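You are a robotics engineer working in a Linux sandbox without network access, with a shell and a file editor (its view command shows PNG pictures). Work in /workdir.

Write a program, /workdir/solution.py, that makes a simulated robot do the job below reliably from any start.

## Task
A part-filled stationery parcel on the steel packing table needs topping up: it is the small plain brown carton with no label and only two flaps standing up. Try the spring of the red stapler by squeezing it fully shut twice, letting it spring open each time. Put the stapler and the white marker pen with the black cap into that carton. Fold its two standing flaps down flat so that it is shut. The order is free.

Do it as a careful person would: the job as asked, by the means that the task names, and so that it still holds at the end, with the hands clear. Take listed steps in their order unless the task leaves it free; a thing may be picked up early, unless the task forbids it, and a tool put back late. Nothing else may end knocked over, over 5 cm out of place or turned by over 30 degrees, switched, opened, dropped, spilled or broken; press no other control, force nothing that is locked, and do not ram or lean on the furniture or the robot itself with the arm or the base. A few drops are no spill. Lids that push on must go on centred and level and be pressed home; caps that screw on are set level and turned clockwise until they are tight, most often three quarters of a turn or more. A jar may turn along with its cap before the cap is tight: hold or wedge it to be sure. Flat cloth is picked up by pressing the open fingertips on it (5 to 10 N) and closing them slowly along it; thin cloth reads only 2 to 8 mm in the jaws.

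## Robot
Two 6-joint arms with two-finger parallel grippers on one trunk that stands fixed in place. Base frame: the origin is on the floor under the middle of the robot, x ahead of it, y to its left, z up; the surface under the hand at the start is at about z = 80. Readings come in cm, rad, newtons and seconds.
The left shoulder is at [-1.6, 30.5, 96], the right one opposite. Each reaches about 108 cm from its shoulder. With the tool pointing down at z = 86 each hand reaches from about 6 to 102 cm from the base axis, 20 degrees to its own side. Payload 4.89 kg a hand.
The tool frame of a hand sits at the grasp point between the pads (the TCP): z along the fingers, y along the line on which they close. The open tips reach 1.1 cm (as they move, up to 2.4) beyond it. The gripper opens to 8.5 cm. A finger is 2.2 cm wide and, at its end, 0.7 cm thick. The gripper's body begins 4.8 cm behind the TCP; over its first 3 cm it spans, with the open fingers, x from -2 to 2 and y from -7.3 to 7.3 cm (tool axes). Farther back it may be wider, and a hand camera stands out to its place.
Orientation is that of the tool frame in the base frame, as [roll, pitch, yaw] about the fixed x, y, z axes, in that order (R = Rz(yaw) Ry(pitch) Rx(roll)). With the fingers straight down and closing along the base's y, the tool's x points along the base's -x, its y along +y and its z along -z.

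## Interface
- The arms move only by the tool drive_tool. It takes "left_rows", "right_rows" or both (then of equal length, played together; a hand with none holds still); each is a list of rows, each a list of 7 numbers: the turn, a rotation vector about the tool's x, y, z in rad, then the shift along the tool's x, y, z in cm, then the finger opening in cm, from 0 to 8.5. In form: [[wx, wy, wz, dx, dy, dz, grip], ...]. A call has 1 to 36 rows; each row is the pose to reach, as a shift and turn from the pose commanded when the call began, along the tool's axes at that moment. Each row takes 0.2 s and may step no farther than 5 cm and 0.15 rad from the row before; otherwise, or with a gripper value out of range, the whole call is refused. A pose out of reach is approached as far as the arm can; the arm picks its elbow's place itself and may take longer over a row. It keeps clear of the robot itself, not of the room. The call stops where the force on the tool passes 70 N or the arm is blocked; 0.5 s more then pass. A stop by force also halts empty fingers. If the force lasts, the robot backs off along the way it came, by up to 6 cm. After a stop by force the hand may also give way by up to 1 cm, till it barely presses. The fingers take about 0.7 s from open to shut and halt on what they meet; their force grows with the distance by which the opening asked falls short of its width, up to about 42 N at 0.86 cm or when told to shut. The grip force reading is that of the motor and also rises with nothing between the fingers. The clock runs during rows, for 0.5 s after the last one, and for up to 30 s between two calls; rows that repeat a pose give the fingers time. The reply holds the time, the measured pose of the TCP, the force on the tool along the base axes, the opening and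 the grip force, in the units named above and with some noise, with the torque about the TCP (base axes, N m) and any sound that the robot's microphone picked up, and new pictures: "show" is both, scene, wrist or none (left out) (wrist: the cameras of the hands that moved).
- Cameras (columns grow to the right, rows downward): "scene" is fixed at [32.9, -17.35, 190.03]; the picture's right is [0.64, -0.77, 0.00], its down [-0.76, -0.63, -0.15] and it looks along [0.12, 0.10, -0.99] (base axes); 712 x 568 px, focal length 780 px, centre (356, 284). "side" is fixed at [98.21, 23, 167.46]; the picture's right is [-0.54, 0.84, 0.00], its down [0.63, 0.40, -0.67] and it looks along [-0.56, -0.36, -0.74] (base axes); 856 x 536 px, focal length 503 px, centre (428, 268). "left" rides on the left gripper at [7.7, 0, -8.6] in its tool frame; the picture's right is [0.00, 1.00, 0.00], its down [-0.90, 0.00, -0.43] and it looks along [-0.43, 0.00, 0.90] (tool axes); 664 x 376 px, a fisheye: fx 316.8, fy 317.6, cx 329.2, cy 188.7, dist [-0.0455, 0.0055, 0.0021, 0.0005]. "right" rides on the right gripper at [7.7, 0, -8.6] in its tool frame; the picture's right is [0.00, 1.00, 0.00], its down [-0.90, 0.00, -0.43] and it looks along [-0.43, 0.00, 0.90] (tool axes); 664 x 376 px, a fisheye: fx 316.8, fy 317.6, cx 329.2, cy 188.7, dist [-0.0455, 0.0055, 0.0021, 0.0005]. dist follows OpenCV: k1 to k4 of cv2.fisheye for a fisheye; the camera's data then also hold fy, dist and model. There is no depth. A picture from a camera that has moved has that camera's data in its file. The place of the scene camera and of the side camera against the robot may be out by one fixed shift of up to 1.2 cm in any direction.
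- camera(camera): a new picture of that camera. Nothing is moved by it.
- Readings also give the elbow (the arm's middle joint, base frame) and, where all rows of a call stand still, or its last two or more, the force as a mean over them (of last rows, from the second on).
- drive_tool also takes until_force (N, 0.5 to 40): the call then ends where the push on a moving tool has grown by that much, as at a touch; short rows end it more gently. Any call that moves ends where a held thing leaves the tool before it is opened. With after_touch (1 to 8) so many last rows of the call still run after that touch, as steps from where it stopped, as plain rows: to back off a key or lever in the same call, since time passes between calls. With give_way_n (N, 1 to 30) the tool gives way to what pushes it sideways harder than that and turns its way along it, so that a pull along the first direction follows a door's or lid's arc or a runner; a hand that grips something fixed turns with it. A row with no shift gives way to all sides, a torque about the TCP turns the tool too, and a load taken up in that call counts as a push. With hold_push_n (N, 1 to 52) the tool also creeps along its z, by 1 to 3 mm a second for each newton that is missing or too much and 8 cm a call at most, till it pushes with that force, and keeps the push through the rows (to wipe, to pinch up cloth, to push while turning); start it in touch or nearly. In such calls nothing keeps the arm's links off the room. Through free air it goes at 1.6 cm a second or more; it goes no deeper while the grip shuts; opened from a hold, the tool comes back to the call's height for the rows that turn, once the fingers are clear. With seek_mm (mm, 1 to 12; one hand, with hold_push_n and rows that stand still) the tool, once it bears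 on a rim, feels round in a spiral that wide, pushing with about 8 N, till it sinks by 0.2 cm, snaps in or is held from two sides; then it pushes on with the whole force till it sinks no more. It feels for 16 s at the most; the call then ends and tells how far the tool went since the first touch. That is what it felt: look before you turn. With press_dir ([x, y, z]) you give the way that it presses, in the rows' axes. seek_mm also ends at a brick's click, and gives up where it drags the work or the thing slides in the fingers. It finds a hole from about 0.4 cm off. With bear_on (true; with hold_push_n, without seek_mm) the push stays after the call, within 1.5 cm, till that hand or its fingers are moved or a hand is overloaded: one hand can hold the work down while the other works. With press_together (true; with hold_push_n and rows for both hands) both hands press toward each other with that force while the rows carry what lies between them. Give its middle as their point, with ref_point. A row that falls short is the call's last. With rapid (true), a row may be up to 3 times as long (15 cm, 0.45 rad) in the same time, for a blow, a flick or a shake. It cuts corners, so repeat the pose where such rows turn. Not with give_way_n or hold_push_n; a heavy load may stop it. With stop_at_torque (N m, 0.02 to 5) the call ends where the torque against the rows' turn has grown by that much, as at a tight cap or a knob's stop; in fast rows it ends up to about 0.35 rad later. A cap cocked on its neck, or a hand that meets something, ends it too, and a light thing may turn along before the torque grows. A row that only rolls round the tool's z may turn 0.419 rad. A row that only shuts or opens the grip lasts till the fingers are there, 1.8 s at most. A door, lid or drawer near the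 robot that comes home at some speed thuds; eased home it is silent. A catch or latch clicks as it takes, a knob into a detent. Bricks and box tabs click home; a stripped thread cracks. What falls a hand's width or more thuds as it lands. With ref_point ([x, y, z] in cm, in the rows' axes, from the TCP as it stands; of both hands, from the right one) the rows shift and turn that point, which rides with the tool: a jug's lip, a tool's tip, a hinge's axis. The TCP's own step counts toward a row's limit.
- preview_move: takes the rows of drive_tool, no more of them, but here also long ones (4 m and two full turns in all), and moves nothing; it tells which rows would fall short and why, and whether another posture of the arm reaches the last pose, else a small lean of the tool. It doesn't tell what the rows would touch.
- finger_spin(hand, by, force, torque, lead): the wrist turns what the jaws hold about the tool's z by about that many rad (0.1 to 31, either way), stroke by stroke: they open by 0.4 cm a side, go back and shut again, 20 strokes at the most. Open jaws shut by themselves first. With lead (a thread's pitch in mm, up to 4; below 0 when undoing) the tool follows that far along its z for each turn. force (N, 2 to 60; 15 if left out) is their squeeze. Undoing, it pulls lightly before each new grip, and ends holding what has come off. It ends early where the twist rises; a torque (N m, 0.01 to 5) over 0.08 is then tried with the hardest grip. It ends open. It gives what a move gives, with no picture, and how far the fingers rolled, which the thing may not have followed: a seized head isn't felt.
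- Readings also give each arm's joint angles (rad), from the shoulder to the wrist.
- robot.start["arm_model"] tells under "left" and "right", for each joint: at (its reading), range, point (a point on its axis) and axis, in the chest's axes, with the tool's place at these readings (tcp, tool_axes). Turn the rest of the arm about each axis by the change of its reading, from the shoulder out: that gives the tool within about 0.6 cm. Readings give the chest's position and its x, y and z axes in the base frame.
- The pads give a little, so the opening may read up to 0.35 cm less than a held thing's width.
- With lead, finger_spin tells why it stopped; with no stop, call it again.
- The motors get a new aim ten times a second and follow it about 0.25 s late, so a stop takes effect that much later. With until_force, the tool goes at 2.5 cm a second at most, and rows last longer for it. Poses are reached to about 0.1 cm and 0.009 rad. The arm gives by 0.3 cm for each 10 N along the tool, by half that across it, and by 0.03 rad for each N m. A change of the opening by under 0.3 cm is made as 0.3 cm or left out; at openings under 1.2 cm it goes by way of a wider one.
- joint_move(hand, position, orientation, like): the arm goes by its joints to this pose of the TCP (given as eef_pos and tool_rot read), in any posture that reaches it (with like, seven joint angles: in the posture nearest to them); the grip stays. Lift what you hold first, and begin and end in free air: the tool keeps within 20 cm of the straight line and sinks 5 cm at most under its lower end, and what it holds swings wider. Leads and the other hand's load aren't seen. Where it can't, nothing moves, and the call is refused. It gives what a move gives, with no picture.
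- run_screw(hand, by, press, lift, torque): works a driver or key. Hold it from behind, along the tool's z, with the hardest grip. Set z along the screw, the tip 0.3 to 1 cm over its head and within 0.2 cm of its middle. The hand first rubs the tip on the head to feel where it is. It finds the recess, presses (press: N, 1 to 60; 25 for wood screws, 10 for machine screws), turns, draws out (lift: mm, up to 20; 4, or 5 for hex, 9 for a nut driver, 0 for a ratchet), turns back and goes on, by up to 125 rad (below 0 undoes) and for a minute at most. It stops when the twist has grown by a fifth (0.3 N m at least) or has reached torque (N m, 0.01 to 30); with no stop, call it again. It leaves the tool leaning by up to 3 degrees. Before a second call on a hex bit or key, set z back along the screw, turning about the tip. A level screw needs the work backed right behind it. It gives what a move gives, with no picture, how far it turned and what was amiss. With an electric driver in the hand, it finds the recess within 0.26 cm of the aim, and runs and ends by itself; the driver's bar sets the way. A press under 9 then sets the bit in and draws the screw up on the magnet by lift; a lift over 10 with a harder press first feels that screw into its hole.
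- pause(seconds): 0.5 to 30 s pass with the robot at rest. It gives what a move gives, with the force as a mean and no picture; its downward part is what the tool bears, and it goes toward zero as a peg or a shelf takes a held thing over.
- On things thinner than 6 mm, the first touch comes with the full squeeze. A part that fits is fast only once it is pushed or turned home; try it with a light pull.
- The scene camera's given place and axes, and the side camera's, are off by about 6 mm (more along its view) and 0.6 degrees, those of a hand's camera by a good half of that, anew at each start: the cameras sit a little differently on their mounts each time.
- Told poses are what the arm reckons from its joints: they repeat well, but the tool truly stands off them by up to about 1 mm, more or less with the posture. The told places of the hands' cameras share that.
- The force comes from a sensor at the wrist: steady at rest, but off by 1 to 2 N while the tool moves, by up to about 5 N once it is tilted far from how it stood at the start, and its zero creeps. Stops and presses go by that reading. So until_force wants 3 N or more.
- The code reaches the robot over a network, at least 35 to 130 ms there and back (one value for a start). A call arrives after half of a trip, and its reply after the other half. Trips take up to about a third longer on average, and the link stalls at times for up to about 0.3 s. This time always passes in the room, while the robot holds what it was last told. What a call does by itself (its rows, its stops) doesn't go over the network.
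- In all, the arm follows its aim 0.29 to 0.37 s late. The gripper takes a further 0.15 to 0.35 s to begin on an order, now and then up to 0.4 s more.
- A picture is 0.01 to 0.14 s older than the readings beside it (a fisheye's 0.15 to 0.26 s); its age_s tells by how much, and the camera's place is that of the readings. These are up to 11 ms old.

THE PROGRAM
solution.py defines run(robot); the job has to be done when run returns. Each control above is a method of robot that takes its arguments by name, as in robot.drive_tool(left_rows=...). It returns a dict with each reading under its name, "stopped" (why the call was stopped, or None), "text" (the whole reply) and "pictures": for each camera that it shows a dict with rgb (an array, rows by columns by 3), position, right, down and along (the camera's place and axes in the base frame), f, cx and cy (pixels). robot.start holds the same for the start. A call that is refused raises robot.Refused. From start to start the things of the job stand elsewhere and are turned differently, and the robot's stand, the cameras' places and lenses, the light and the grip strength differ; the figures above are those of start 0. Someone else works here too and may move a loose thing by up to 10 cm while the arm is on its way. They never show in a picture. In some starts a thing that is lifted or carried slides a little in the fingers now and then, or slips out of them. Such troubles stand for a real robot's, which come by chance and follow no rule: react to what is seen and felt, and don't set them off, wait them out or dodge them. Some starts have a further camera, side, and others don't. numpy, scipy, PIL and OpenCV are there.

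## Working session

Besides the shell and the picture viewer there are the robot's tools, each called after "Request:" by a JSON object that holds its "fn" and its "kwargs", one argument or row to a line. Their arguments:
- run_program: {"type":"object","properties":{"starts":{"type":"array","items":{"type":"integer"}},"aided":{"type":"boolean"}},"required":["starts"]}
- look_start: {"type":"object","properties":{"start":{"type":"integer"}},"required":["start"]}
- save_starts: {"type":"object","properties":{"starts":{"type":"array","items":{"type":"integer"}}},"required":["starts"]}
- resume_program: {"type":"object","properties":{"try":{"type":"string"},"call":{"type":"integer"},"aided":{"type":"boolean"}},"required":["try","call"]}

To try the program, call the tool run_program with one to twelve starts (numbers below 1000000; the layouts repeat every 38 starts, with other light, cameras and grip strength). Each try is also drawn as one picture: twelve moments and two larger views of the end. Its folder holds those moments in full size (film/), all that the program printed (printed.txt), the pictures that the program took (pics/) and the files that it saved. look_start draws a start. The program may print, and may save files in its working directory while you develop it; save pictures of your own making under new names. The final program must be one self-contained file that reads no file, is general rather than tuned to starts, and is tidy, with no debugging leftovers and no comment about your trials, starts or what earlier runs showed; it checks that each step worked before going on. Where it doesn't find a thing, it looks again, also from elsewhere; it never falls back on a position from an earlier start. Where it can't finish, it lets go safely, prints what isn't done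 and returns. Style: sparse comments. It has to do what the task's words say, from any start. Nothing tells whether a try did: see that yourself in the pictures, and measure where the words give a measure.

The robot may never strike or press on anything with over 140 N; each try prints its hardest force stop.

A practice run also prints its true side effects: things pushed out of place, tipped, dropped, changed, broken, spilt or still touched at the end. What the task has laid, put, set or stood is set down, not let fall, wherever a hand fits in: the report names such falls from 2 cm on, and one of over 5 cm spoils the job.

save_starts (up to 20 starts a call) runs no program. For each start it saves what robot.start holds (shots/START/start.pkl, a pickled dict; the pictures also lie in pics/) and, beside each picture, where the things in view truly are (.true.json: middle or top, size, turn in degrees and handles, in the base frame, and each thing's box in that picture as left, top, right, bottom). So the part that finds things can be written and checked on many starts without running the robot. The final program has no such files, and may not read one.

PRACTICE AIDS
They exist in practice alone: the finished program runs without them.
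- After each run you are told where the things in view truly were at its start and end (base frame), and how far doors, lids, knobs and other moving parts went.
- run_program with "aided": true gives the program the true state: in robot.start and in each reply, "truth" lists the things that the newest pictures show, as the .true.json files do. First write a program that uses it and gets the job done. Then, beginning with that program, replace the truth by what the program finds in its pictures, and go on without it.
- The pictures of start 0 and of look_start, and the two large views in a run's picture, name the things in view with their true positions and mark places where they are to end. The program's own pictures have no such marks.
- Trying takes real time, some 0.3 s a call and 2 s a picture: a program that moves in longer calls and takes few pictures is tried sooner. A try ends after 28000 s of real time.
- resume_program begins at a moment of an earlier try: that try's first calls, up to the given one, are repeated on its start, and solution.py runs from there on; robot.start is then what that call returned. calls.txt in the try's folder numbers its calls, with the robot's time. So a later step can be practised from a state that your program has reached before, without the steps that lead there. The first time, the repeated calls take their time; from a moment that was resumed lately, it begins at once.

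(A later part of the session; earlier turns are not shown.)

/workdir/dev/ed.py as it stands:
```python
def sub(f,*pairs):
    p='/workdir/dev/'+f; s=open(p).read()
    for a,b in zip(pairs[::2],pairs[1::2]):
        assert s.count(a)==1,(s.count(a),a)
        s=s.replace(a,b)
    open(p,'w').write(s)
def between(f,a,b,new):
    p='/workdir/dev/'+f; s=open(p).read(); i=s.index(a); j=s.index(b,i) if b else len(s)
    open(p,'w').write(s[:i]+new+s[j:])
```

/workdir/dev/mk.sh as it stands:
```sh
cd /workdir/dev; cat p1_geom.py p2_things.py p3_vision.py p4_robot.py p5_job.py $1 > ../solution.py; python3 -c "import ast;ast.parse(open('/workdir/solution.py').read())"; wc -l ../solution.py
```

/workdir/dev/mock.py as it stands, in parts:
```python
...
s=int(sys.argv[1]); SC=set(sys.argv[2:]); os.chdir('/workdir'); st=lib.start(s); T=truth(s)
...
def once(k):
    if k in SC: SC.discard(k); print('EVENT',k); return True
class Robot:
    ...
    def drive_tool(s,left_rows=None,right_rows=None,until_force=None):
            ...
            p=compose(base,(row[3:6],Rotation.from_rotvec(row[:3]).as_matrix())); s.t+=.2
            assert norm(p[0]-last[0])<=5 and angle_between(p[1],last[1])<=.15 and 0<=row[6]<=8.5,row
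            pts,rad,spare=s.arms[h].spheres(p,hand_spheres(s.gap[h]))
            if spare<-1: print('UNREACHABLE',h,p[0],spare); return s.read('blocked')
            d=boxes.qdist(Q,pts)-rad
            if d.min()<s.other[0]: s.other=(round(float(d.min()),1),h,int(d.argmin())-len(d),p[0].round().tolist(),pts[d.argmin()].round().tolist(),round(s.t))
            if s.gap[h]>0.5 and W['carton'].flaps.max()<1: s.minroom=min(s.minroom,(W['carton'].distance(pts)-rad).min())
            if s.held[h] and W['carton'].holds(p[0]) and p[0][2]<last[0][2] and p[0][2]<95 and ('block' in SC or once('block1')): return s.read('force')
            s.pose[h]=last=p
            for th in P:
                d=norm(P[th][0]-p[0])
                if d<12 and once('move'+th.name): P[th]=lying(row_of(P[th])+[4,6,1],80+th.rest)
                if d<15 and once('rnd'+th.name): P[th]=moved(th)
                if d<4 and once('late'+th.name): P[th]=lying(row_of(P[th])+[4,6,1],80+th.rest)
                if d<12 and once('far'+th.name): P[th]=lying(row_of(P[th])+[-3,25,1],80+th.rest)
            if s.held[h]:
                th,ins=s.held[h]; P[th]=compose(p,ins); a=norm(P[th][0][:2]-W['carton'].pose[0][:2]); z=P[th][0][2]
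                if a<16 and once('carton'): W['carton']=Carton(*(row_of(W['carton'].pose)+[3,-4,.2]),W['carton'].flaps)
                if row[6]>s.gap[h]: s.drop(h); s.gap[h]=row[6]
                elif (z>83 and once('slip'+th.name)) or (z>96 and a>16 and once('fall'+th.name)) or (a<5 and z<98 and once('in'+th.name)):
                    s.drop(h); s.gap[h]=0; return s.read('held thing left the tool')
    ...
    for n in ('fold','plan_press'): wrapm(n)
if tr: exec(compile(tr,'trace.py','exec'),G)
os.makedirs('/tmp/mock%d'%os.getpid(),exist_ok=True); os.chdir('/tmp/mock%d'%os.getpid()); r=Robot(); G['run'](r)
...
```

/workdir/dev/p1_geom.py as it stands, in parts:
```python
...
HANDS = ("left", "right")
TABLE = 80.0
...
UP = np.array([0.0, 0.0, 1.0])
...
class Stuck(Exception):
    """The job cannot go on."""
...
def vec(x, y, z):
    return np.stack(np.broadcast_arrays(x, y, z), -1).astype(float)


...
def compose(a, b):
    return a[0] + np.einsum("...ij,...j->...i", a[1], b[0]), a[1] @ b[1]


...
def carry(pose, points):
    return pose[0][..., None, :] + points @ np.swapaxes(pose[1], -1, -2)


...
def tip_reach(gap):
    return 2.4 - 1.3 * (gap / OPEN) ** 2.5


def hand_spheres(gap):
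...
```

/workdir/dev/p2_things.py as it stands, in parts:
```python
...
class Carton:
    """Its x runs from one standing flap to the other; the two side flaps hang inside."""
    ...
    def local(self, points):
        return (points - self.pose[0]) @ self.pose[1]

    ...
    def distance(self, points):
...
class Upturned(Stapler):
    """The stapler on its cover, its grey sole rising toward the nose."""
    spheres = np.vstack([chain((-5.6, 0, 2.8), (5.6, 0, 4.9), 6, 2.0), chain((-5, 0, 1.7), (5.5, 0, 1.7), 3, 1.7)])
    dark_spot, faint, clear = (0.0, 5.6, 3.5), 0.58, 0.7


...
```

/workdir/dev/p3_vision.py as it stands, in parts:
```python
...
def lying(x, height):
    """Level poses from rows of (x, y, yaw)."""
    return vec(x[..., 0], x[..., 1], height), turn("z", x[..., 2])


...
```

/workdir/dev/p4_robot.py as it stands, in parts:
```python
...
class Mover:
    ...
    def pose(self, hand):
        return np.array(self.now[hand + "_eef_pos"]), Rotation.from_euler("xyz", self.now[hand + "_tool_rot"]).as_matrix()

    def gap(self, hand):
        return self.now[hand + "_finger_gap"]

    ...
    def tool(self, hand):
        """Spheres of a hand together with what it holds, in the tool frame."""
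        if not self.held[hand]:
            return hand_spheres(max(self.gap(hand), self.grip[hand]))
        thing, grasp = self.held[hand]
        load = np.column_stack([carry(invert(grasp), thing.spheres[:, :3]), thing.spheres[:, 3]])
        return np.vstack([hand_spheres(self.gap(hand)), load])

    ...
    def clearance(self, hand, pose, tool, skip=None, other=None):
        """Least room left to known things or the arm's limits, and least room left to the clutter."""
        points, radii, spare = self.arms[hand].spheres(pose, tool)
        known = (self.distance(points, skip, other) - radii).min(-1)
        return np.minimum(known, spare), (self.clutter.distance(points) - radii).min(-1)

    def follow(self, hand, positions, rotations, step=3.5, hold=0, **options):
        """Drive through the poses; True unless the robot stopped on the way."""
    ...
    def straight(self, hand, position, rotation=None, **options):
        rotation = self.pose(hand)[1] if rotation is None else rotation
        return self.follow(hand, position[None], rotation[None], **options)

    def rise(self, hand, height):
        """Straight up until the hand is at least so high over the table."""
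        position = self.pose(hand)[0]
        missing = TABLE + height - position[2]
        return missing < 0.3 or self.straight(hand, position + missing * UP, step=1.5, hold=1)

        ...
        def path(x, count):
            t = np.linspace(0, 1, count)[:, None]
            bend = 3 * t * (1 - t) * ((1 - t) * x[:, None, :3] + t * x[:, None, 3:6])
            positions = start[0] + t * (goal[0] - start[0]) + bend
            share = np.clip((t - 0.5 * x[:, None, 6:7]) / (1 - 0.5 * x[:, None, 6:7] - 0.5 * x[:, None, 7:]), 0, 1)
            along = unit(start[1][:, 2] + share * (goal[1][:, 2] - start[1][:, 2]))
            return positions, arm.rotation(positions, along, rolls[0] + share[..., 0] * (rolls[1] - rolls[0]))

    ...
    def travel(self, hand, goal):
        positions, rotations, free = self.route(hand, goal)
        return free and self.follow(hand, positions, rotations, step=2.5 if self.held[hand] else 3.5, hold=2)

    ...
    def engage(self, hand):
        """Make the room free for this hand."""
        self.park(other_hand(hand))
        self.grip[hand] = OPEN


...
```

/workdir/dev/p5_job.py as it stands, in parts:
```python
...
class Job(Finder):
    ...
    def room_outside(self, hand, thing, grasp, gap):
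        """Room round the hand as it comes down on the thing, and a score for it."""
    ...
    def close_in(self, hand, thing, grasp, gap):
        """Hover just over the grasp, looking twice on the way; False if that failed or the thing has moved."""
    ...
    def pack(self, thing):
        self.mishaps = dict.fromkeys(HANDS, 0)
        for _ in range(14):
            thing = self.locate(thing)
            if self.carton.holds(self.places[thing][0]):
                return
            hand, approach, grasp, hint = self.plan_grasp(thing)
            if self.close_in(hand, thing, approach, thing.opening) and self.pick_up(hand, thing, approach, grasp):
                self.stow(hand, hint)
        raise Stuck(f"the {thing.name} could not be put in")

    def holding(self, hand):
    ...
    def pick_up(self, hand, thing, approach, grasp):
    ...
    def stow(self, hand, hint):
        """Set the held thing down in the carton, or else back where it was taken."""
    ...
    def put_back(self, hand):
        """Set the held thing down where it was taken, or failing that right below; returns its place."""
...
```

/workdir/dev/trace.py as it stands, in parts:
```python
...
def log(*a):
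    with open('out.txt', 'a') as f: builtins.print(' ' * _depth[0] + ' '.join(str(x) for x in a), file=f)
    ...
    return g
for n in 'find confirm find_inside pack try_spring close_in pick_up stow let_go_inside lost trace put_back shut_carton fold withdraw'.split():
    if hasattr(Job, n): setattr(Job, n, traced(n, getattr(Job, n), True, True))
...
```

Request:
{"fn": "resume_program", "kwargs": {
  "try": "013_start11",
  "call": 172,
  "aided": true
}}

```text
start 11: the program ran to its end; ended at 814 s after 102 calls; force stops 0; side effects: none; picture: runs/018_start11/film.png
truly, at the start (base frame, cm): stapler arm middle [60.8, 22.1, 84.1], turned to -0.0 degrees (shut 0.0, open 9.0); stapler middle [60.8, 22.0, 81.6], turned 110.0 degrees; plain parcel carton top [50.7, -0.4, 80.6], turned -86.0 degrees; marker pen middle [66.8, 38.5, 80.9], turned -143.0 degrees; plain parcel carton front flap middle [41.2, -1.1, 104.8], turned to 1.7 degrees (shut 90.0, open -10.0); plain parcel carton back flap middle [60.0, 0.3, 104.8], turned to 3.4 degrees (shut 90.0, open -10.0); plain parcel carton right flap middle [51.4, -8.9, 95.6], turned to 168.0 degrees (shut 90.0, open -10.0); plain parcel carton left flap middle [50.0, 8.1, 95.6], turned to 168.0 degrees (shut 90.0, open -10.0); long parcel carton left flap middle [48.2, -38.9, 104.9], turned to 1.4 degrees (shut 90.0, open -10.0); plain parcel carton middle [50.7, -0.4, 90.1], turned -86.0 degrees; brown tape roll middle [50.7, -0.4, 83.1], turned -90.0 degrees; long parcel carton front flap middle [37.8, -48.5, 104.7], turned to -10.0 degrees (shut 90.0, open -10.0)
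truly, at the end (base frame, cm): stapler arm middle [48.2, 0.5, 87.1], turned to -0.0 degrees (shut 0.0, open 9.0); stapler middle [48.6, 0.4, 89.5], turned -44.0 degrees; plain parcel carton front flap middle [46.0, -0.8, 99.9], turned to 90.1 degrees (shut 90.0, open -10.0); plain parcel carton back flap middle [55.4, -0.1, 99.9], turned to 90.0 degrees (shut 90.0, open -10.0); long parcel carton front flap middle [37.8, -48.5, 104.7], turned to -10.0 degrees (shut 90.0, open -10.0); long parcel carton right flap middle [49.6, -56.4, 104.9], turned to 0.0 degrees (shut 90.0, open -10.0); long parcel carton left flap middle [48.2, -38.9, 104.9], turned to 1.4 degrees (shut 90.0, open -10.0); long parcel carton back flap middle [59.7, -46.7, 104.8], turned to -7.0 degrees (shut 90.0, open -10.0); long parcel carton middle [48.9, -47.6, 90.1], turned -85.0 degrees
truly, parts that move: stapler arm turns from 0 (shut) to 9 (open) degrees: -0 at the start, -0 to -0 on the way, -0 at the end; plain parcel carton front flap turns from 90 (shut) to -10 (open) degrees: 1.7 at the start, 1.7 to 90.1 on the way, 90.1 at the end; plain parcel carton back flap turns from 90 (shut) to -10 (open) degrees: 3.4 at the start, 3.4 to 90 on the way, 90 at the end; plain parcel carton right flap turns from 90 (shut) to -10 (open) degrees: 168 at the start, 168 to 168.1 on the way, 168.1 at the end; plain parcel carton left flap turns from 90 (shut) to -10 (open) degrees: 168 at the start, 168 to 168.1 on the way, 168.1 at the end; long parcel carton left flap turns from 90 (shut) to -10 (open) degrees: 1.4 at the start, 1.4 to 1.4 on the way, 1.4 at the end; long parcel carton front flap turns from 90 (shut) to -10 (open) degrees: -10 at the start, -10 to -10 on the way, -10 at the end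; rice cracker case front flap turns from 90 (shut) to -10 (open) degrees: 97.2 at the start, 97.2 to 97.2 on the way, 97.2 at the end
The stapler left the hand at the carton and is nowhere on the table; it is taken to lie hidden inside.
Done.
```

```bash
cd /workdir; cut -c1-150 runs/018_start11/out.txt | grep -v "^ *pic\|^ *< \|push\|fit_carton" | awk '/refit/{printf "%s ", $NF; next} {print}' | sed -n '8,60p'
```

```text
> pack stapler t=505
 > find stapler t=505
  > confirm stapler [51.1  27.36  1.56] t=505
0.79) 0.86) 0.75) 0.61) 0.79) 0.86) 0.75) 0.60)    merge left () ([52.21 26.67  1.53] [51.46 28.31  1.5 ]) = [51.83 27.49  1.51]
 plan_grasp stapler = (left ([0.9 0.  4.9]) ([0.9 0.  4.9]) [-0.81 -1.29 -0.63 -0.04])
 > close_in left stapler ([0.9 0.  4.9]) 6.20 t=529
0.59)   still_there left stapler = True
0.51) 0.59)   still_there left stapler = False
 > find stapler t=551
  > confirm stapler [51.1  27.35  1.56] t=555
0.86) 0.80) 0.55) 0.72) 0.86) 0.80) 0.61) 0.72)    merge left () ([51.79 27.42  1.5 ] [51.82 27.5   1.53]) = [51.8  27.46  1.52]
 plan_grasp stapler = (left ([-0.2   0.    4.78]) ([-0.2   0.    4.78]) [2.34 1.25 0.72 1.  ])
 > close_in left stapler ([-0.2   0.    4.78]) 6.20 t=571
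0.86)   still_there left stapler = True
0.81)   still_there left stapler = True
 > pick_up left stapler ([-0.2   0.    4.78]) ([-0.2   0.    4.78]) t=592
 > stow left [2.34 1.25 0.72 1.  ] t=601
  plan_berth left [2.34 1.25 0.72 1.  ] = (([48.76 -0.47 85.6 ]) 1.18)
  # truth stapler [51.9, 27.7, 84.0] -91.0 -> [48.1, 0.1, 106.6] -43.0 171
  carton_still_there  = True
  > let_go_inside left ([48.76 -0.47 85.6 ]) t=617
   # truth stapler [48.1, 0.1, 106.6] -43.0 -> [48.6, 0.4, 89.5] -44.0 167
   packed stapler = (None 0)
   > trace stapler ([48.76 -0.47 85.6 ]) t=627
    > find_inside stapler t=627
     packed stapler = (None 0)
     packed stapler = (None 0)
    > find stapler t=650
     > confirm stapler [ 93.75 -20.    -0.35] t=684
    > find_inside stapler t=724
     packed stapler = (None 0)
     packed stapler = (None 0)
> shut_carton  t=741
 > fold 1 t=741
  ! t=765 left [54.58, 0.03, 102.4] [-1.5, -0.7, 0.8] 0.0 ['heard: thud', 'stopped in row 12 (left hand): the force on the tool changed by as much as 
  straight left [ 54.59   0.03 101.9 ] = False
 > fold -1 t=768
  ! t=790 right [47.04, -0.54, 102.42] [-0.3, -0.2, 1.0] 0.0 ['heard: thud', 'stopped in row 11 (right hand): the force on the tool changed by as much
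  straight right [ 46.95  -0.57 101.9 ] = False
 lid_opening  = 0.25
 lid_opening  = 0.25
> withdraw  t=804
END carton [50.77 -0.27  0.08] [0.11 0.06] {'left': array([0.41, 0.69, 0.33]), 'right': array([ 0.33, -0.15, -0.07])} cpu 55
```

```bash
cd /workdir; sed -i 's/(0.0, 5.6, 3.5), 0.58, 0.7/(0.0, 5.6, 3.5), 0.5, 0.7/' dev/p2_things.py; python3 - <<'E'
import sys; sys.path.insert(0,'dev')
from ed import *
sub('p5_job.py','''            if self.close_in(hand, thing, approach, thing.opening) and self.pick_up(hand, thing, approach, grasp):
                self.stow(hand, hint)
        raise Stuck(f"the {thing.name} could not be put in")
''','''            if self.room_outside(hand, thing, approach, thing.opening)[0] < 0.1 and self.carton.distance(self.places[thing][0]) < 9:
                self.shove_clear(thing)
            elif self.close_in(hand, thing, approach, thing.opening) and self.pick_up(hand, thing, approach, grasp):
                self.stow(hand, hint)
        raise Stuck(f"the {thing.name} could not be put in")

    def shove_clear(self, thing):
        """Push a thing that lies too close beside the carton along its wall and past the nearer corner."""
        place = self.places[thing]
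        middle = self.carton.local(place[0])[:2]
        ahead, away = (self.carton.pose[1][:, i] * np.sign(middle[i]) for i in np.argsort(np.abs(middle)))
        rear = place[0] - 7.5 * place[1][:, 0] * np.sign(place[1][:, 0] @ ahead)
        start = vec(*rear[:2], TABLE + 1.1) - 3 * ahead + max(Carton.HALF + 1.7 - (rear - self.carton.pose[0]) @ away, 0) * away
        tips = start + np.array([11 * UP, 0 * UP, max(Carton.HALF + 7 - np.abs(middle).min(), 7) * ahead])
        options = []
        for hand, lean, side in product(HANDS, (0.5, 0.7), (-1, 1)):
            along = -np.cos(lean) * UP - np.sin(lean) * away
            poses = tips - tip_reach(0) * along, np.tile(np.column_stack([np.cross(side * ahead, along), side * ahead, along]), (3, 1, 1))
            known, clutter = self.clearance(hand, poses, hand_spheres(0), thing)
            options.append(((hand, *poses), min(known.min(), 0.5) + 0.1 * min(clutter.min(), 3) - 0.1 * lean))
        hand, positions, rotations = max(options, key=second)[0]
        self.engage(hand)
        self.grip[hand] = 0
        if self.travel(hand, (positions[0], rotations[0])):
            self.follow(hand, positions[1:], rotations[1:], step=0.5, until_force=6)
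            self.rise(hand, 16)
        del self.places[thing]
        self.overview = []
''')
sub('trace.py',"pack try_spring","pack shove_clear try_spring")
sub('mock.py',"                if d<15 and once('rnd'","                if d<12 and once('wall'+th.name): P[th]=lying(np.r_[carry(W['carton'].pose,vec(2,Carton.HALF+1+th.capsule[2],0)[None])[0,:2],W['carton'].yaw],80+th.rest)\n                if s.gap[h]==0 and p[0][2]<84 and d<6 and not s.held[h]: P[th]=(P[th][0]+(p[0]-prev[0])*[3,3,0],P[th][1])\n                if d<15 and once('rnd'",
"            s.pose[h]=last=p\n","            prev=last; s.pose[h]=last=p\n")
E
cat > dev/wall.py <<'E'

# DEV: lay the load along the carton's wall and push it up to the wall
_todo = {'marker', 'stapler'}
_rng = np.random.default_rng()
_stow = Job.stow
def _stow2(s, hand, hint):
    thing, grasp = s.held[hand]
    if thing.name not in _todo: return _stow(s, hand, hint)
    _todo.discard(thing.name); c = s.carton
    axes = [c.pose[1][:, i] * k for i in (0, 1) for k in (-1, 1)]; away = max(axes, key=lambda a: a[1]); ahead = np.cross(UP, away)
    spot_ = c.pose[0] + away * (Carton.HALF + 9) + ahead * _rng.uniform(-3, 5)
    opts = [lying(np.r_[spot_[:2], np.arctan2(ahead[1], ahead[0]) + k], TABLE + thing.rest) for k in (0, np.pi)]
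    s.origin = max(opts, key=lambda p: s.clearance(hand, compose(p, grasp), s.tool(hand))[0])
    place = s.put_back(hand); s.rise(hand, 22)
    along = -np.cos(.5) * UP - np.sin(.5) * away; R = np.column_stack([np.cross(ahead, along), ahead, along])
    if R[:, 0] @ away < 0: R = R * [-1, -1, 1]
    start = vec(*place[0][:2], TABLE + 1.0) + 5 * away - 2.4 * along; s.grip[hand] = 0
    if s.travel(hand, (start + 9 * UP, R)):
        s.straight(hand, start, R, step=1.0); s.straight(hand, start - (_rng.uniform(7.5, 10) if thing is Pen else _rng.uniform(6.5, 8.5)) * away, R, step=0.4, until_force=4)
        s.straight(hand, s.pose(hand)[0] + away, R); s.rise(hand, 22)
    log('LAID'); s.overview = []; s.places.pop(thing, None)
Job.stow = _stow2
E
sh dev/mk.sh trace.py; python3 dev/mock.py 13 wallmarker wallstapler; grep -h "shove\|plan_grasp" /tmp/mock$(ls -t /tmp | grep -m1 mock | sed s/mock//)/out.txt | cut -c1-120;  sh dev/mk.sh "trace.py wall.py"; python3 dev/mock.py 13 | tail -1
```

```text
1349 ../solution.py
EVENT wallmarker
EVENT wallstapler
Trouble: the stapler could not be put in
Not done: pack the stapler, fold the flaps shut
13 ['wallmarker', 'wallstapler'] presses 2 in [True, False] flaps [0.  0.1] t 511 calls 232 pics 75 room -0.8  OTHER (7.1, 'left', -49, [65.0, -9.0, 94.0], [67.0, -7.0, 104.0], 119) /tmp/mock7345
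 plan_grasp marker = (left ([1.88 0.46 2.06]) ([1.88 0.   2.11]) [-2.53  0.23 -0.93 -0.57])
 plan_grasp marker = (left ([-0.01  0.45  2.03]) ([-0.01  0.    2.08]) [-0.64  0.09  0.2  -0.  ])
 > shove_clear marker t=57
 < shove_clear None
 plan_grasp marker = (left ([2.38 0.49 2.21]) ([2.38 0.   2.27]) [-2.53  0.67 -0.82 -0.33])
 plan_grasp stapler = (left ([-0.   0.   4.8]) ([-0.   0.   4.8]) [-2.43  0.22 -0.18  1.  ])
 > shove_clear stapler t=212
 < shove_clear None
 plan_grasp stapler = (right ([1.14 0.   4.94]) ([1.14 0.   4.94]) [-2.27  0.02  0.38 -0.6 ])
 > shove_clear stapler t=252
 < shove_clear None
 plan_grasp stapler = (left ([-0.15  0.    4.77]) ([-0.15  0.    4.77]) [-1.6  -0.38  0.32  0.46])
 > shove_clear stapler t=296
 < shove_clear None
 plan_grasp stapler = (left ([0.1 0.  4.8]) ([0.1 0.  4.8]) [-1.32 -0.01  0.33  0.49])
 > shove_clear stapler t=314
 < shove_clear None
 plan_grasp stapler = (right ([-0.8  0.   4.7]) ([-0.8  0.   4.7]) [ 1.75  0.6   0.72 -0.58])
 > shove_clear stapler t=333
 < shove_clear None
 plan_grasp stapler = (left ([-0.03  0.    4.79]) ([-0.03  0.    4.79]) [-1.56 -0.05 -0.14  0.86])
 > shove_clear stapler t=351
 < shove_clear None
 plan_grasp stapler = (left ([-0.16  0.    4.77]) ([-0.16  0.    4.77]) [-1.77 -0.39  0.28  0.56])
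 > shove_clear stapler t=371
 < shove_clear None
 plan_grasp stapler = (left ([0.27 0.   4.82]) ([0.27 0.   4.82]) [-2.43  1.46 -0.35  0.23])
 > shove_clear stapler t=392
 < shove_clear None
 plan_grasp stapler = (right ([-0.39  0.    4.75]) ([-0.39  0.    4.75]) [ 1.72  0.02 -0.15  0.64])
 > shove_clear stapler t=408
 < shove_clear None
 plan_grasp stapler = (left ([0.   0.   4.79]) ([0.   0.   4.79]) [-1.44  0.01  0.12 -1.  ])
 > shove_clear stapler t=427
 < shove_clear None
 plan_grasp stapler = (left ([-0.16  0.    4.77]) ([-0.16  0.    4.77]) [-1.63 -0.19 -0.46 -0.57])
 > shove_clear stapler t=447
 < shove_clear None
 plan_grasp stapler = (right ([-0.32  0.    4.76]) ([-0.32  0.    4.76]) [1.57 0.39 0.25 0.58])
 > shove_clear stapler t=468
 < shove_clear None
 plan_grasp stapler = (left ([0.02 0.   4.79]) ([0.02 0.   4.79]) [-1.45 -0.17  0.24 -0.07])
 > shove_clear stapler t=485
 < shove_clear None
 plan_grasp stapler = (left ([0.05 0.   4.8 ]) ([0.05 0.   4.8 ]) [-1.35  0.27  0.74  0.55])
 > shove_clear stapler t=504
 < shove_clear None
1371 ../solution.py
13 [] presses 0 in [True, False] flaps [0.  0.1] t 131 calls 55 pics 17 room 1.5  OTHER (14.7, 'right', -67, [40.0, -52.0, 125.0], [37.0, -56.0, 124.0], 129) /tmp/mock7359
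```

```bash
cd /workdir; ls; wc -l dev/p*.py; cat dev/p5_job.py
```

```text
dev
dev_bak1
mont.py
pics
runs
shots
solution.py
start0
tab.py
v
  162 dev/p1_geom.py
   96 dev/p2_things.py
  380 dev/p3_vision.py
  306 dev/p4_robot.py
  344 dev/p5_job.py
 1288 total

# ---------------------------------------------------------------- the job

class Job(Finder):
    HOVER = 17.0
    BERTHS = (-np.pi, -1.5, -1, -1), (np.pi, 1.5, 1, 1)

    def __init__(self, robot):
        super().__init__(robot)
        self.todo = ["squeeze the stapler twice", "pack the marker", "pack the stapler", "fold the flaps shut"]
        self.mishaps = dict.fromkeys(HANDS, 0)
        self.idle_force, self.origin = 0.0, None

    def work(self):
        for thing in (Carton, Pen, Stapler):
            self.locate(thing)
        self.pack(Pen)
        self.todo.remove("pack the marker")
        self.try_spring()
        self.todo.remove("squeeze the stapler twice")
        self.kinds[Stapler.name] += FALLEN
        self.pack(Stapler)
        self.todo.remove("pack the stapler")
        self.shut_carton()
        self.todo.remove("fold the flaps shut")

    def withdraw(self):
        for hand in HANDS:
            if self.held[hand]:
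                self.put_back(hand)
            self.rise(hand, 26)
        for hand in HANDS:
            self.park(hand)

    # -- choosing a hand and a grasp

    def room_outside(self, hand, thing, grasp, gap):
        """Room round the hand as it comes down on the thing, and a score for it."""
        pose = compose(self.places[thing], grasp)
        low = self.clearance(hand, raised(pose, (0, 5)), hand_spheres(gap), thing)
        high = self.clearance(hand, raised(pose, (11,)), hand_spheres(OPEN), thing)
        known, clutter = np.concatenate([low, high], -1).min(-1)
        reach = norm(self.places[thing][0] - self.arms[hand].base)
        value = 0.1 * np.minimum(known, 3) + 0.2 * (np.minimum(clutter, 3) + np.clip(clutter, -4, 0))
        return known, value - 0.003 * reach - 0.25 * self.mishaps[hand]

    def berth(self, thing, x):
        """A thing's place on top of the tape roll, from rows of (yaw, along, across, lean)."""
        yaw, along, across, lean = x.T
        rotation = turn("z", yaw)
        aside = np.sign(across) * np.interp(np.abs(across), (0, 1), thing.lane)
        position = compose((vec(*self.carton.roll, Carton.ROLL_TOP), rotation), (vec(along, aside, thing.rest), rotation))[0]
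        return compose(self.carton.pose, (position, rotation @ turn("x", lean * thing.lean)))

    def room_inside(self, hand, thing, grasp, x):
        """Room round the hand and the thing on their way into the carton, and a score for the berth."""
        place, heights = self.berth(thing, x), (0, 3, 6, 10, self.HOVER)
        tool = hand_spheres(np.mean(thing.widths) + thing.release)
        known = self.clearance(hand, raised(compose(place, grasp), heights), tool, thing)[0]
        points, radii = carry(raised(place, heights), thing.spheres[:, :3]), thing.spheres[:, 3]
        # Where no lane is free, the thing may rest on the one packed before it.
        beside = self.distance(points, thing) - radii
        own = np.minimum(self.carton.distance(points) - radii, np.maximum(beside, 0.05 * beside))
        # A marker on the slant beside the middle leaves the stapler its lane.
        askew = np.maximum(np.abs(np.arcsin(np.abs(np.sin(x[:, 0]))) - 0.62) - 0.1, 0) if thing is Pen else 0
        return np.minimum(known.min(-1), own.min((1, 2))), -8 * askew - 0.6 * thing.lean * np.abs(x[:, 3])

    @staticmethod
    def worth(room):
        return np.minimum(room, 1.2) + 0.3 * np.minimum(room, 2.5)

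    def plan_grasp(self, thing):
        """The hand, its pose on the thing as it lies and as it is carried, and a berth that suits them."""
        def grasps(x):
            tilt = x[..., 2] * thing.tilt
            grasp = thing.grasp(x[..., 0] * thing.grips, x[..., 1], tilt, flip)
            return compose((np.zeros(3), turn("x", tilt)), grasp), grasp

        def score(x):
            approach, grasp = grasps(x)
            outside, outside_score = self.room_outside(hand, thing, approach, thing.opening)
            inside, inside_score = self.room_inside(hand, thing, grasp, x[:, 3:])
            strain = np.abs(x[:, :3]) @ (0.08, 0.5, 1.5 * thing.tilt)
            return self.worth(np.minimum(inside, 0.8 * outside)) + outside_score + inside_score - strain

        options = []
        for hand in HANDS:
            for flip in (0, 1):
                x, value = search(score, (-1, -0.4, -1, *self.BERTHS[0]), (1, 0.4, 1, *self.BERTHS[1]), 3000, 16)
                options.append(((hand, *grasps(x), x[3:]), value))
        return max(options, key=second)[0]

    def plan_berth(self, hand, hint):
        thing, grasp = self.held[hand]

        def score(x):
            room, value = self.room_inside(hand, thing, grasp, x)
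            return self.worth(room) + value

        span = np.array([0.3, 0.6, 0.4, 0.4])
        close = np.clip([hint - span, hint + span], (-9, *self.BERTHS[0][1:]), (9, *self.BERTHS[1][1:]))
        x = max((search(score, *box) for box in (close, self.BERTHS)), key=second)[0]
        return self.berth(thing, x), self.room_inside(hand, thing, grasp, x[None])[0][0]

    def close_in(self, hand, thing, grasp, gap):
        """Hover just over the grasp, looking twice on the way; False if that failed or the thing has moved."""
        self.engage(hand)
        position, rotation = compose(self.places[thing], grasp)
        if not self.travel(hand, (position + 11 * UP, rotation)):
            self.mishaps[hand] += 1
            return False
        if not self.still_there(hand, thing):
            return False
        position, rotation = compose(self.places[thing], grasp)
        self.grip[hand] = gap
        if not self.straight(hand, position + 4.5 * UP, rotation, step=0.5, hold=2, until_force=7):
            self.mishaps[hand] += 1
        elif self.still_there(hand, thing):
            return True
        self.rise(hand, 16)
        return False

    # -- squeezing

    def try_spring(self):
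        """Press the stapler's nose down on its base twice, and feel that it is up again after each time."""
        presses = 0
        for _ in range(8):
            if self.locate(Stapler) is not Stapler:
                raise Stuck("the stapler does not stand upright")
            hand, grasp = self.plan_press()
            if not self.close_in(hand, Stapler, grasp, OPEN):
                continue
            position, rotation = compose(self.places[Stapler], grasp)
            self.fingers(hand, 0)
            stands_open = self.touch_cover(hand, position, rotation)
            if not stands_open:
                self.places[Stapler] = compose(self.places[Stapler], (np.zeros(3), turn("z", np.pi)))
            while stands_open and presses < 2 and self.press_shut(hand):
                presses += 1
                stands_open = self.touch_cover(hand, position, rotation)
            self.rise(hand, 16)
            if stands_open and presses == 2:
                return
        raise Stuck("the stapler did not shut and spring open twice")

    def plan_press(self):
        def press(x):
            return vec(Stapler.PRESS_AT, 0, Stapler.TOUCHED + 0 * x[..., 0]), turn("z", x[..., 0]) @ FLIP

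        def score(x):
            room, value = self.room_outside(hand, Stapler, press(x), OPEN)
            return np.minimum(room, 2) + value - 0.3 * np.abs(np.sin(x[:, 0]))

        options = []
        for hand in HANDS:
            x, value = search(score, [-np.pi], [np.pi], 100, 1)
            options.append(((hand, press(x)), value))
        return max(options, key=second)[0]

    def touch_cover(self, hand, position, rotation):
        """Rest the fingertips where only the raised, springy end of the cover can meet them; whether it does."""
        self.straight(hand, position + 2.5 * UP, rotation, step=0.6, hold=4)
        self.straight(hand, position + 1.5 * UP, rotation, step=0.25)
        self.idle_force = self.push(hand)
        return self.straight(hand, position, rotation, step=0.25, until_force=9) and 0.8 < self.push(hand) - self.idle_force < 8

    def press_shut(self, hand):
        """Press on until the cover stops hard at its shut height."""
        for depth in (1.3, 0.2, 0.2, 0.2):
            self.straight(hand, self.pose(hand)[0] - depth * UP, step=0.2, until_force=25)
            if self.push(hand) - self.idle_force > 10 and self.pose(hand)[0][2] < TABLE + Stapler.SHUT:
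                return True
        return False

    # -- packing

    def pack(self, thing):
        self.mishaps = dict.fromkeys(HANDS, 0)
        for _ in range(14):
            thing = self.locate(thing)
            if self.carton.holds(self.places[thing][0]):
                return
            hand, approach, grasp, hint = self.plan_grasp(thing)
            if self.room_outside(hand, thing, approach, thing.opening)[0] < 0.1 and self.carton.distance(self.places[thing][0]) < 9:
                self.shove_clear(thing)
            elif self.close_in(hand, thing, approach, thing.opening) and self.pick_up(hand, thing, approach, grasp):
                self.stow(hand, hint)
        raise Stuck(f"the {thing.name} could not be put in")

    def shove_clear(self, thing):
        """Push a thing that lies too close beside the carton along its wall and past the nearer corner."""
        place = self.places[thing]
        middle = self.carton.local(place[0])[:2]
        ahead, away = (self.carton.pose[1][:, i] * np.sign(middle[i]) for i in np.argsort(np.abs(middle)))
        rear = place[0] - 7.5 * place[1][:, 0] * np.sign(place[1][:, 0] @ ahead)
        start = vec(*rear[:2], TABLE + 1.1) - 3 * ahead + max(Carton.HALF + 1.7 - (rear - self.carton.pose[0]) @ away, 0) * away
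        tips = start + np.array([11 * UP, 0 * UP, max(Carton.HALF + 7 - np.abs(middle).min(), 7) * ahead])
        options = []
        for hand, lean, side in product(HANDS, (0.5, 0.7), (-1, 1)):
            along = -np.cos(lean) * UP - np.sin(lean) * away
            poses = tips - tip_reach(0) * along, np.tile(np.column_stack([np.cross(side * ahead, along), side * ahead, along]), (3, 1, 1))
            known, clutter = self.clearance(hand, poses, hand_spheres(0), thing)
            options.append(((hand, *poses), min(known.min(), 0.5) + 0.1 * min(clutter.min(), 3) - 0.1 * lean))
        hand, positions, rotations = max(options, key=second)[0]
        self.engage(hand)
        self.grip[hand] = 0
        if self.travel(hand, (positions[0], rotations[0])):
            self.follow(hand, positions[1:], rotations[1:], step=0.5, until_force=6)
            self.rise(hand, 16)
        del self.places[thing]
        self.overview = []

    def holding(self, hand):
        low, high = self.held[hand][0].widths
        return low < self.gap(hand) < high

    def pick_up(self, hand, thing, approach, grasp):
        position, rotation = compose(self.places[thing], approach)
        self.origin = compose((position, rotation), invert(grasp))
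        self.straight(hand, position + 0.1 * UP, rotation, step=0.4, until_force=6)
        if self.pose(hand)[0][2] < position[2] + 0.5:
            self.fingers(hand, 0)
            self.held[hand] = thing, grasp
            if self.holding(hand) and self.straight(hand, position + 11 * UP, step=1.5, hold=1) and self.holding(hand):
                del self.places[thing]
                return True
            if self.gap(hand) > thing.widths[0]:
                self.straight(hand, position + 0.1 * UP, step=0.4, until_force=6)
            self.held[hand] = None
            self.fingers(hand, thing.opening)
        self.rise(hand, 16)
        return False

    def stow(self, hand, hint):
        """Set the held thing down in the carton, or else back where it was taken."""
        thing, grasp = self.held[hand]
        for _ in range(4):
            place, room = self.plan_berth(hand, hint)
            position, rotation = compose(place, grasp)
            arrived = room > -0.2 and self.travel(hand, (position + self.HOVER * UP, rotation))
            if arrived and self.holding(hand) and self.carton_still_there(self.view(hand)):
                if self.straight(hand, position + 2.5 * UP, rotation, step=1.0, until_force=6):
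                    self.straight(hand, position + 0.05 * UP, rotation, step=0.2, until_force=6)
                if self.holding(hand) and self.pose(hand)[0][2] < position[2] + 2.2:
                    return self.let_go_inside(hand, place)
                if self.holding(hand):
                    self.rise(hand, position[2] + self.HOVER - TABLE)
                    hint = RNG.uniform(*self.BERTHS)
            if not self.holding(hand):
                return self.lost(hand)
        self.mishaps[hand] += 2
        self.trace(thing, self.put_back(hand))

    def let_go_inside(self, hand, place):
        thing, _ = self.held[hand]
        self.held[hand] = None
        self.fingers(hand, self.gap(hand) + thing.release)
        position, rotation = self.pose(hand)
        # Leaning fingers first slide up in their own plane, so as not to brush the thing.
        way = np.array([1.2 * (UP - rotation[2, 1] * rotation[:, 1]), 2.5 * UP, self.HOVER * UP])
        self.follow(hand, position + way, np.tile(rotation, (3, 1, 1)), step=0.9)
        self.fingers(hand, OPEN)
        seen, value = packed(self.view(hand), thing, self.carton)
        if value < thing.packed:
            self.trace(thing, place)
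        else:
            self.places[thing] = place if norm(compose(invert(place), seen)[0][1:2]) < 1 else seen

    def lost(self, hand):
        thing, grasp = self.held[hand]
        place = compose(self.pose(hand), invert(grasp))
        self.held[hand] = None
        self.rise(hand, 24)
        self.trace(thing, place)

    def trace(self, thing, place):
        """Find out where a thing went that has left the hand at this place."""
        self.overview = []
        aside = np.abs(self.carton.local(place[0])[:2]).max()
        if aside < 20 and self.find_inside(thing) or self.find(thing) or self.find_inside(thing):
            return
        if not (self.carton.holds(place[0]) or thing is Pen and aside < Carton.HALF + 2):
            raise Stuck(f"the {thing.name} fell and was not found again")
        print(f"The {thing.name} left the hand at the carton and is nowhere on the table; it is taken to lie hidden inside.")
        self.places[thing] = self.carton.pose

    def put_back(self, hand):
        """Set the held thing down where it was taken, or failing that right below; returns its place."""
        thing, grasp = self.held[hand]
        position, rotation = compose(self.origin, grasp)
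        self.travel(hand, (position + 11 * UP, rotation))
        self.straight(hand, vec(*self.pose(hand)[0][:2], position[2] + 0.1), step=0.5, until_force=6)
        place = compose(self.pose(hand), invert(grasp))
        self.held[hand] = None
        self.fingers(hand, max(self.gap(hand), thing.widths[0]) + thing.release)
        self.rise(hand, 24)
        return place

    # -- folding

    def shut_carton(self):
        for _ in range(3):
            for side in (1, -1):
                self.fold(side)
            views = self.look_twice(self.carton.pose[0])[1]
            if views and min(lid_opening(view, self.carton) for view in views) < 1.6:
                return
            for view in views[:1]:
                self.carton_still_there(view)
        raise Stuck("the flaps do not lie flat")

    def fold(self, side):
        """Sweep the shut fingertips round the hinge from outside, and ease the flap down to its stop."""
        angles = np.linspace(-0.35, 1.4, 12)
        outward, upward = 10.7 - 7 * np.sin(angles) + 0.2 * np.cos(angles), 2.4 + 7 * np.cos(angles) + 0.2 * np.sin(angles)
        arc = carry(self.carton.pose, vec(side * outward, 0, Carton.HINGE + upward))
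        options = []
        for hand, yaw in product(HANDS, (0, np.pi)):
            arm, rotations = self.arms[hand], np.tile(self.carton.pose[1] @ turn("z", yaw) @ FLIP, (len(arc), 1, 1))
            effort = 0.02 * norm(arc[0] - arm.base) + 0.1 * abs(arm.roll((arc[0], rotations[0])))
            options.append(((hand, rotations), min(arm.links((arc, rotations))[1].min(), 2) - effort))
        hand, rotations = max(options, key=second)[0]
        self.engage(hand)
        self.grip[hand] = 0
        if not self.travel(hand, (arc[0] + 7 * UP, rotations[0])):
            return
        if self.follow(hand, arc, rotations, step=1.0, until_force=8):
            flat = TABLE + Carton.HINGE + 2.5
            for _ in range(3):
                if self.pose(hand)[0][2] > flat + 0.15:
                    self.straight(hand, vec(*arc[-1, :2], flat - 0.5), step=0.15, until_force=3)
            self.carton.flaps[(side + 1) // 2] = np.pi / 2
        self.rise(hand, 37)


def run(robot):
    job = Job(robot)
    for step in (job.work, job.withdraw):
        try:
            step()
        except (Stuck, robot.Refused) as trouble:
            print("Trouble:", trouble)
    print("Not done: " + ", ".join(job.todo) if job.todo else "Done.")
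```

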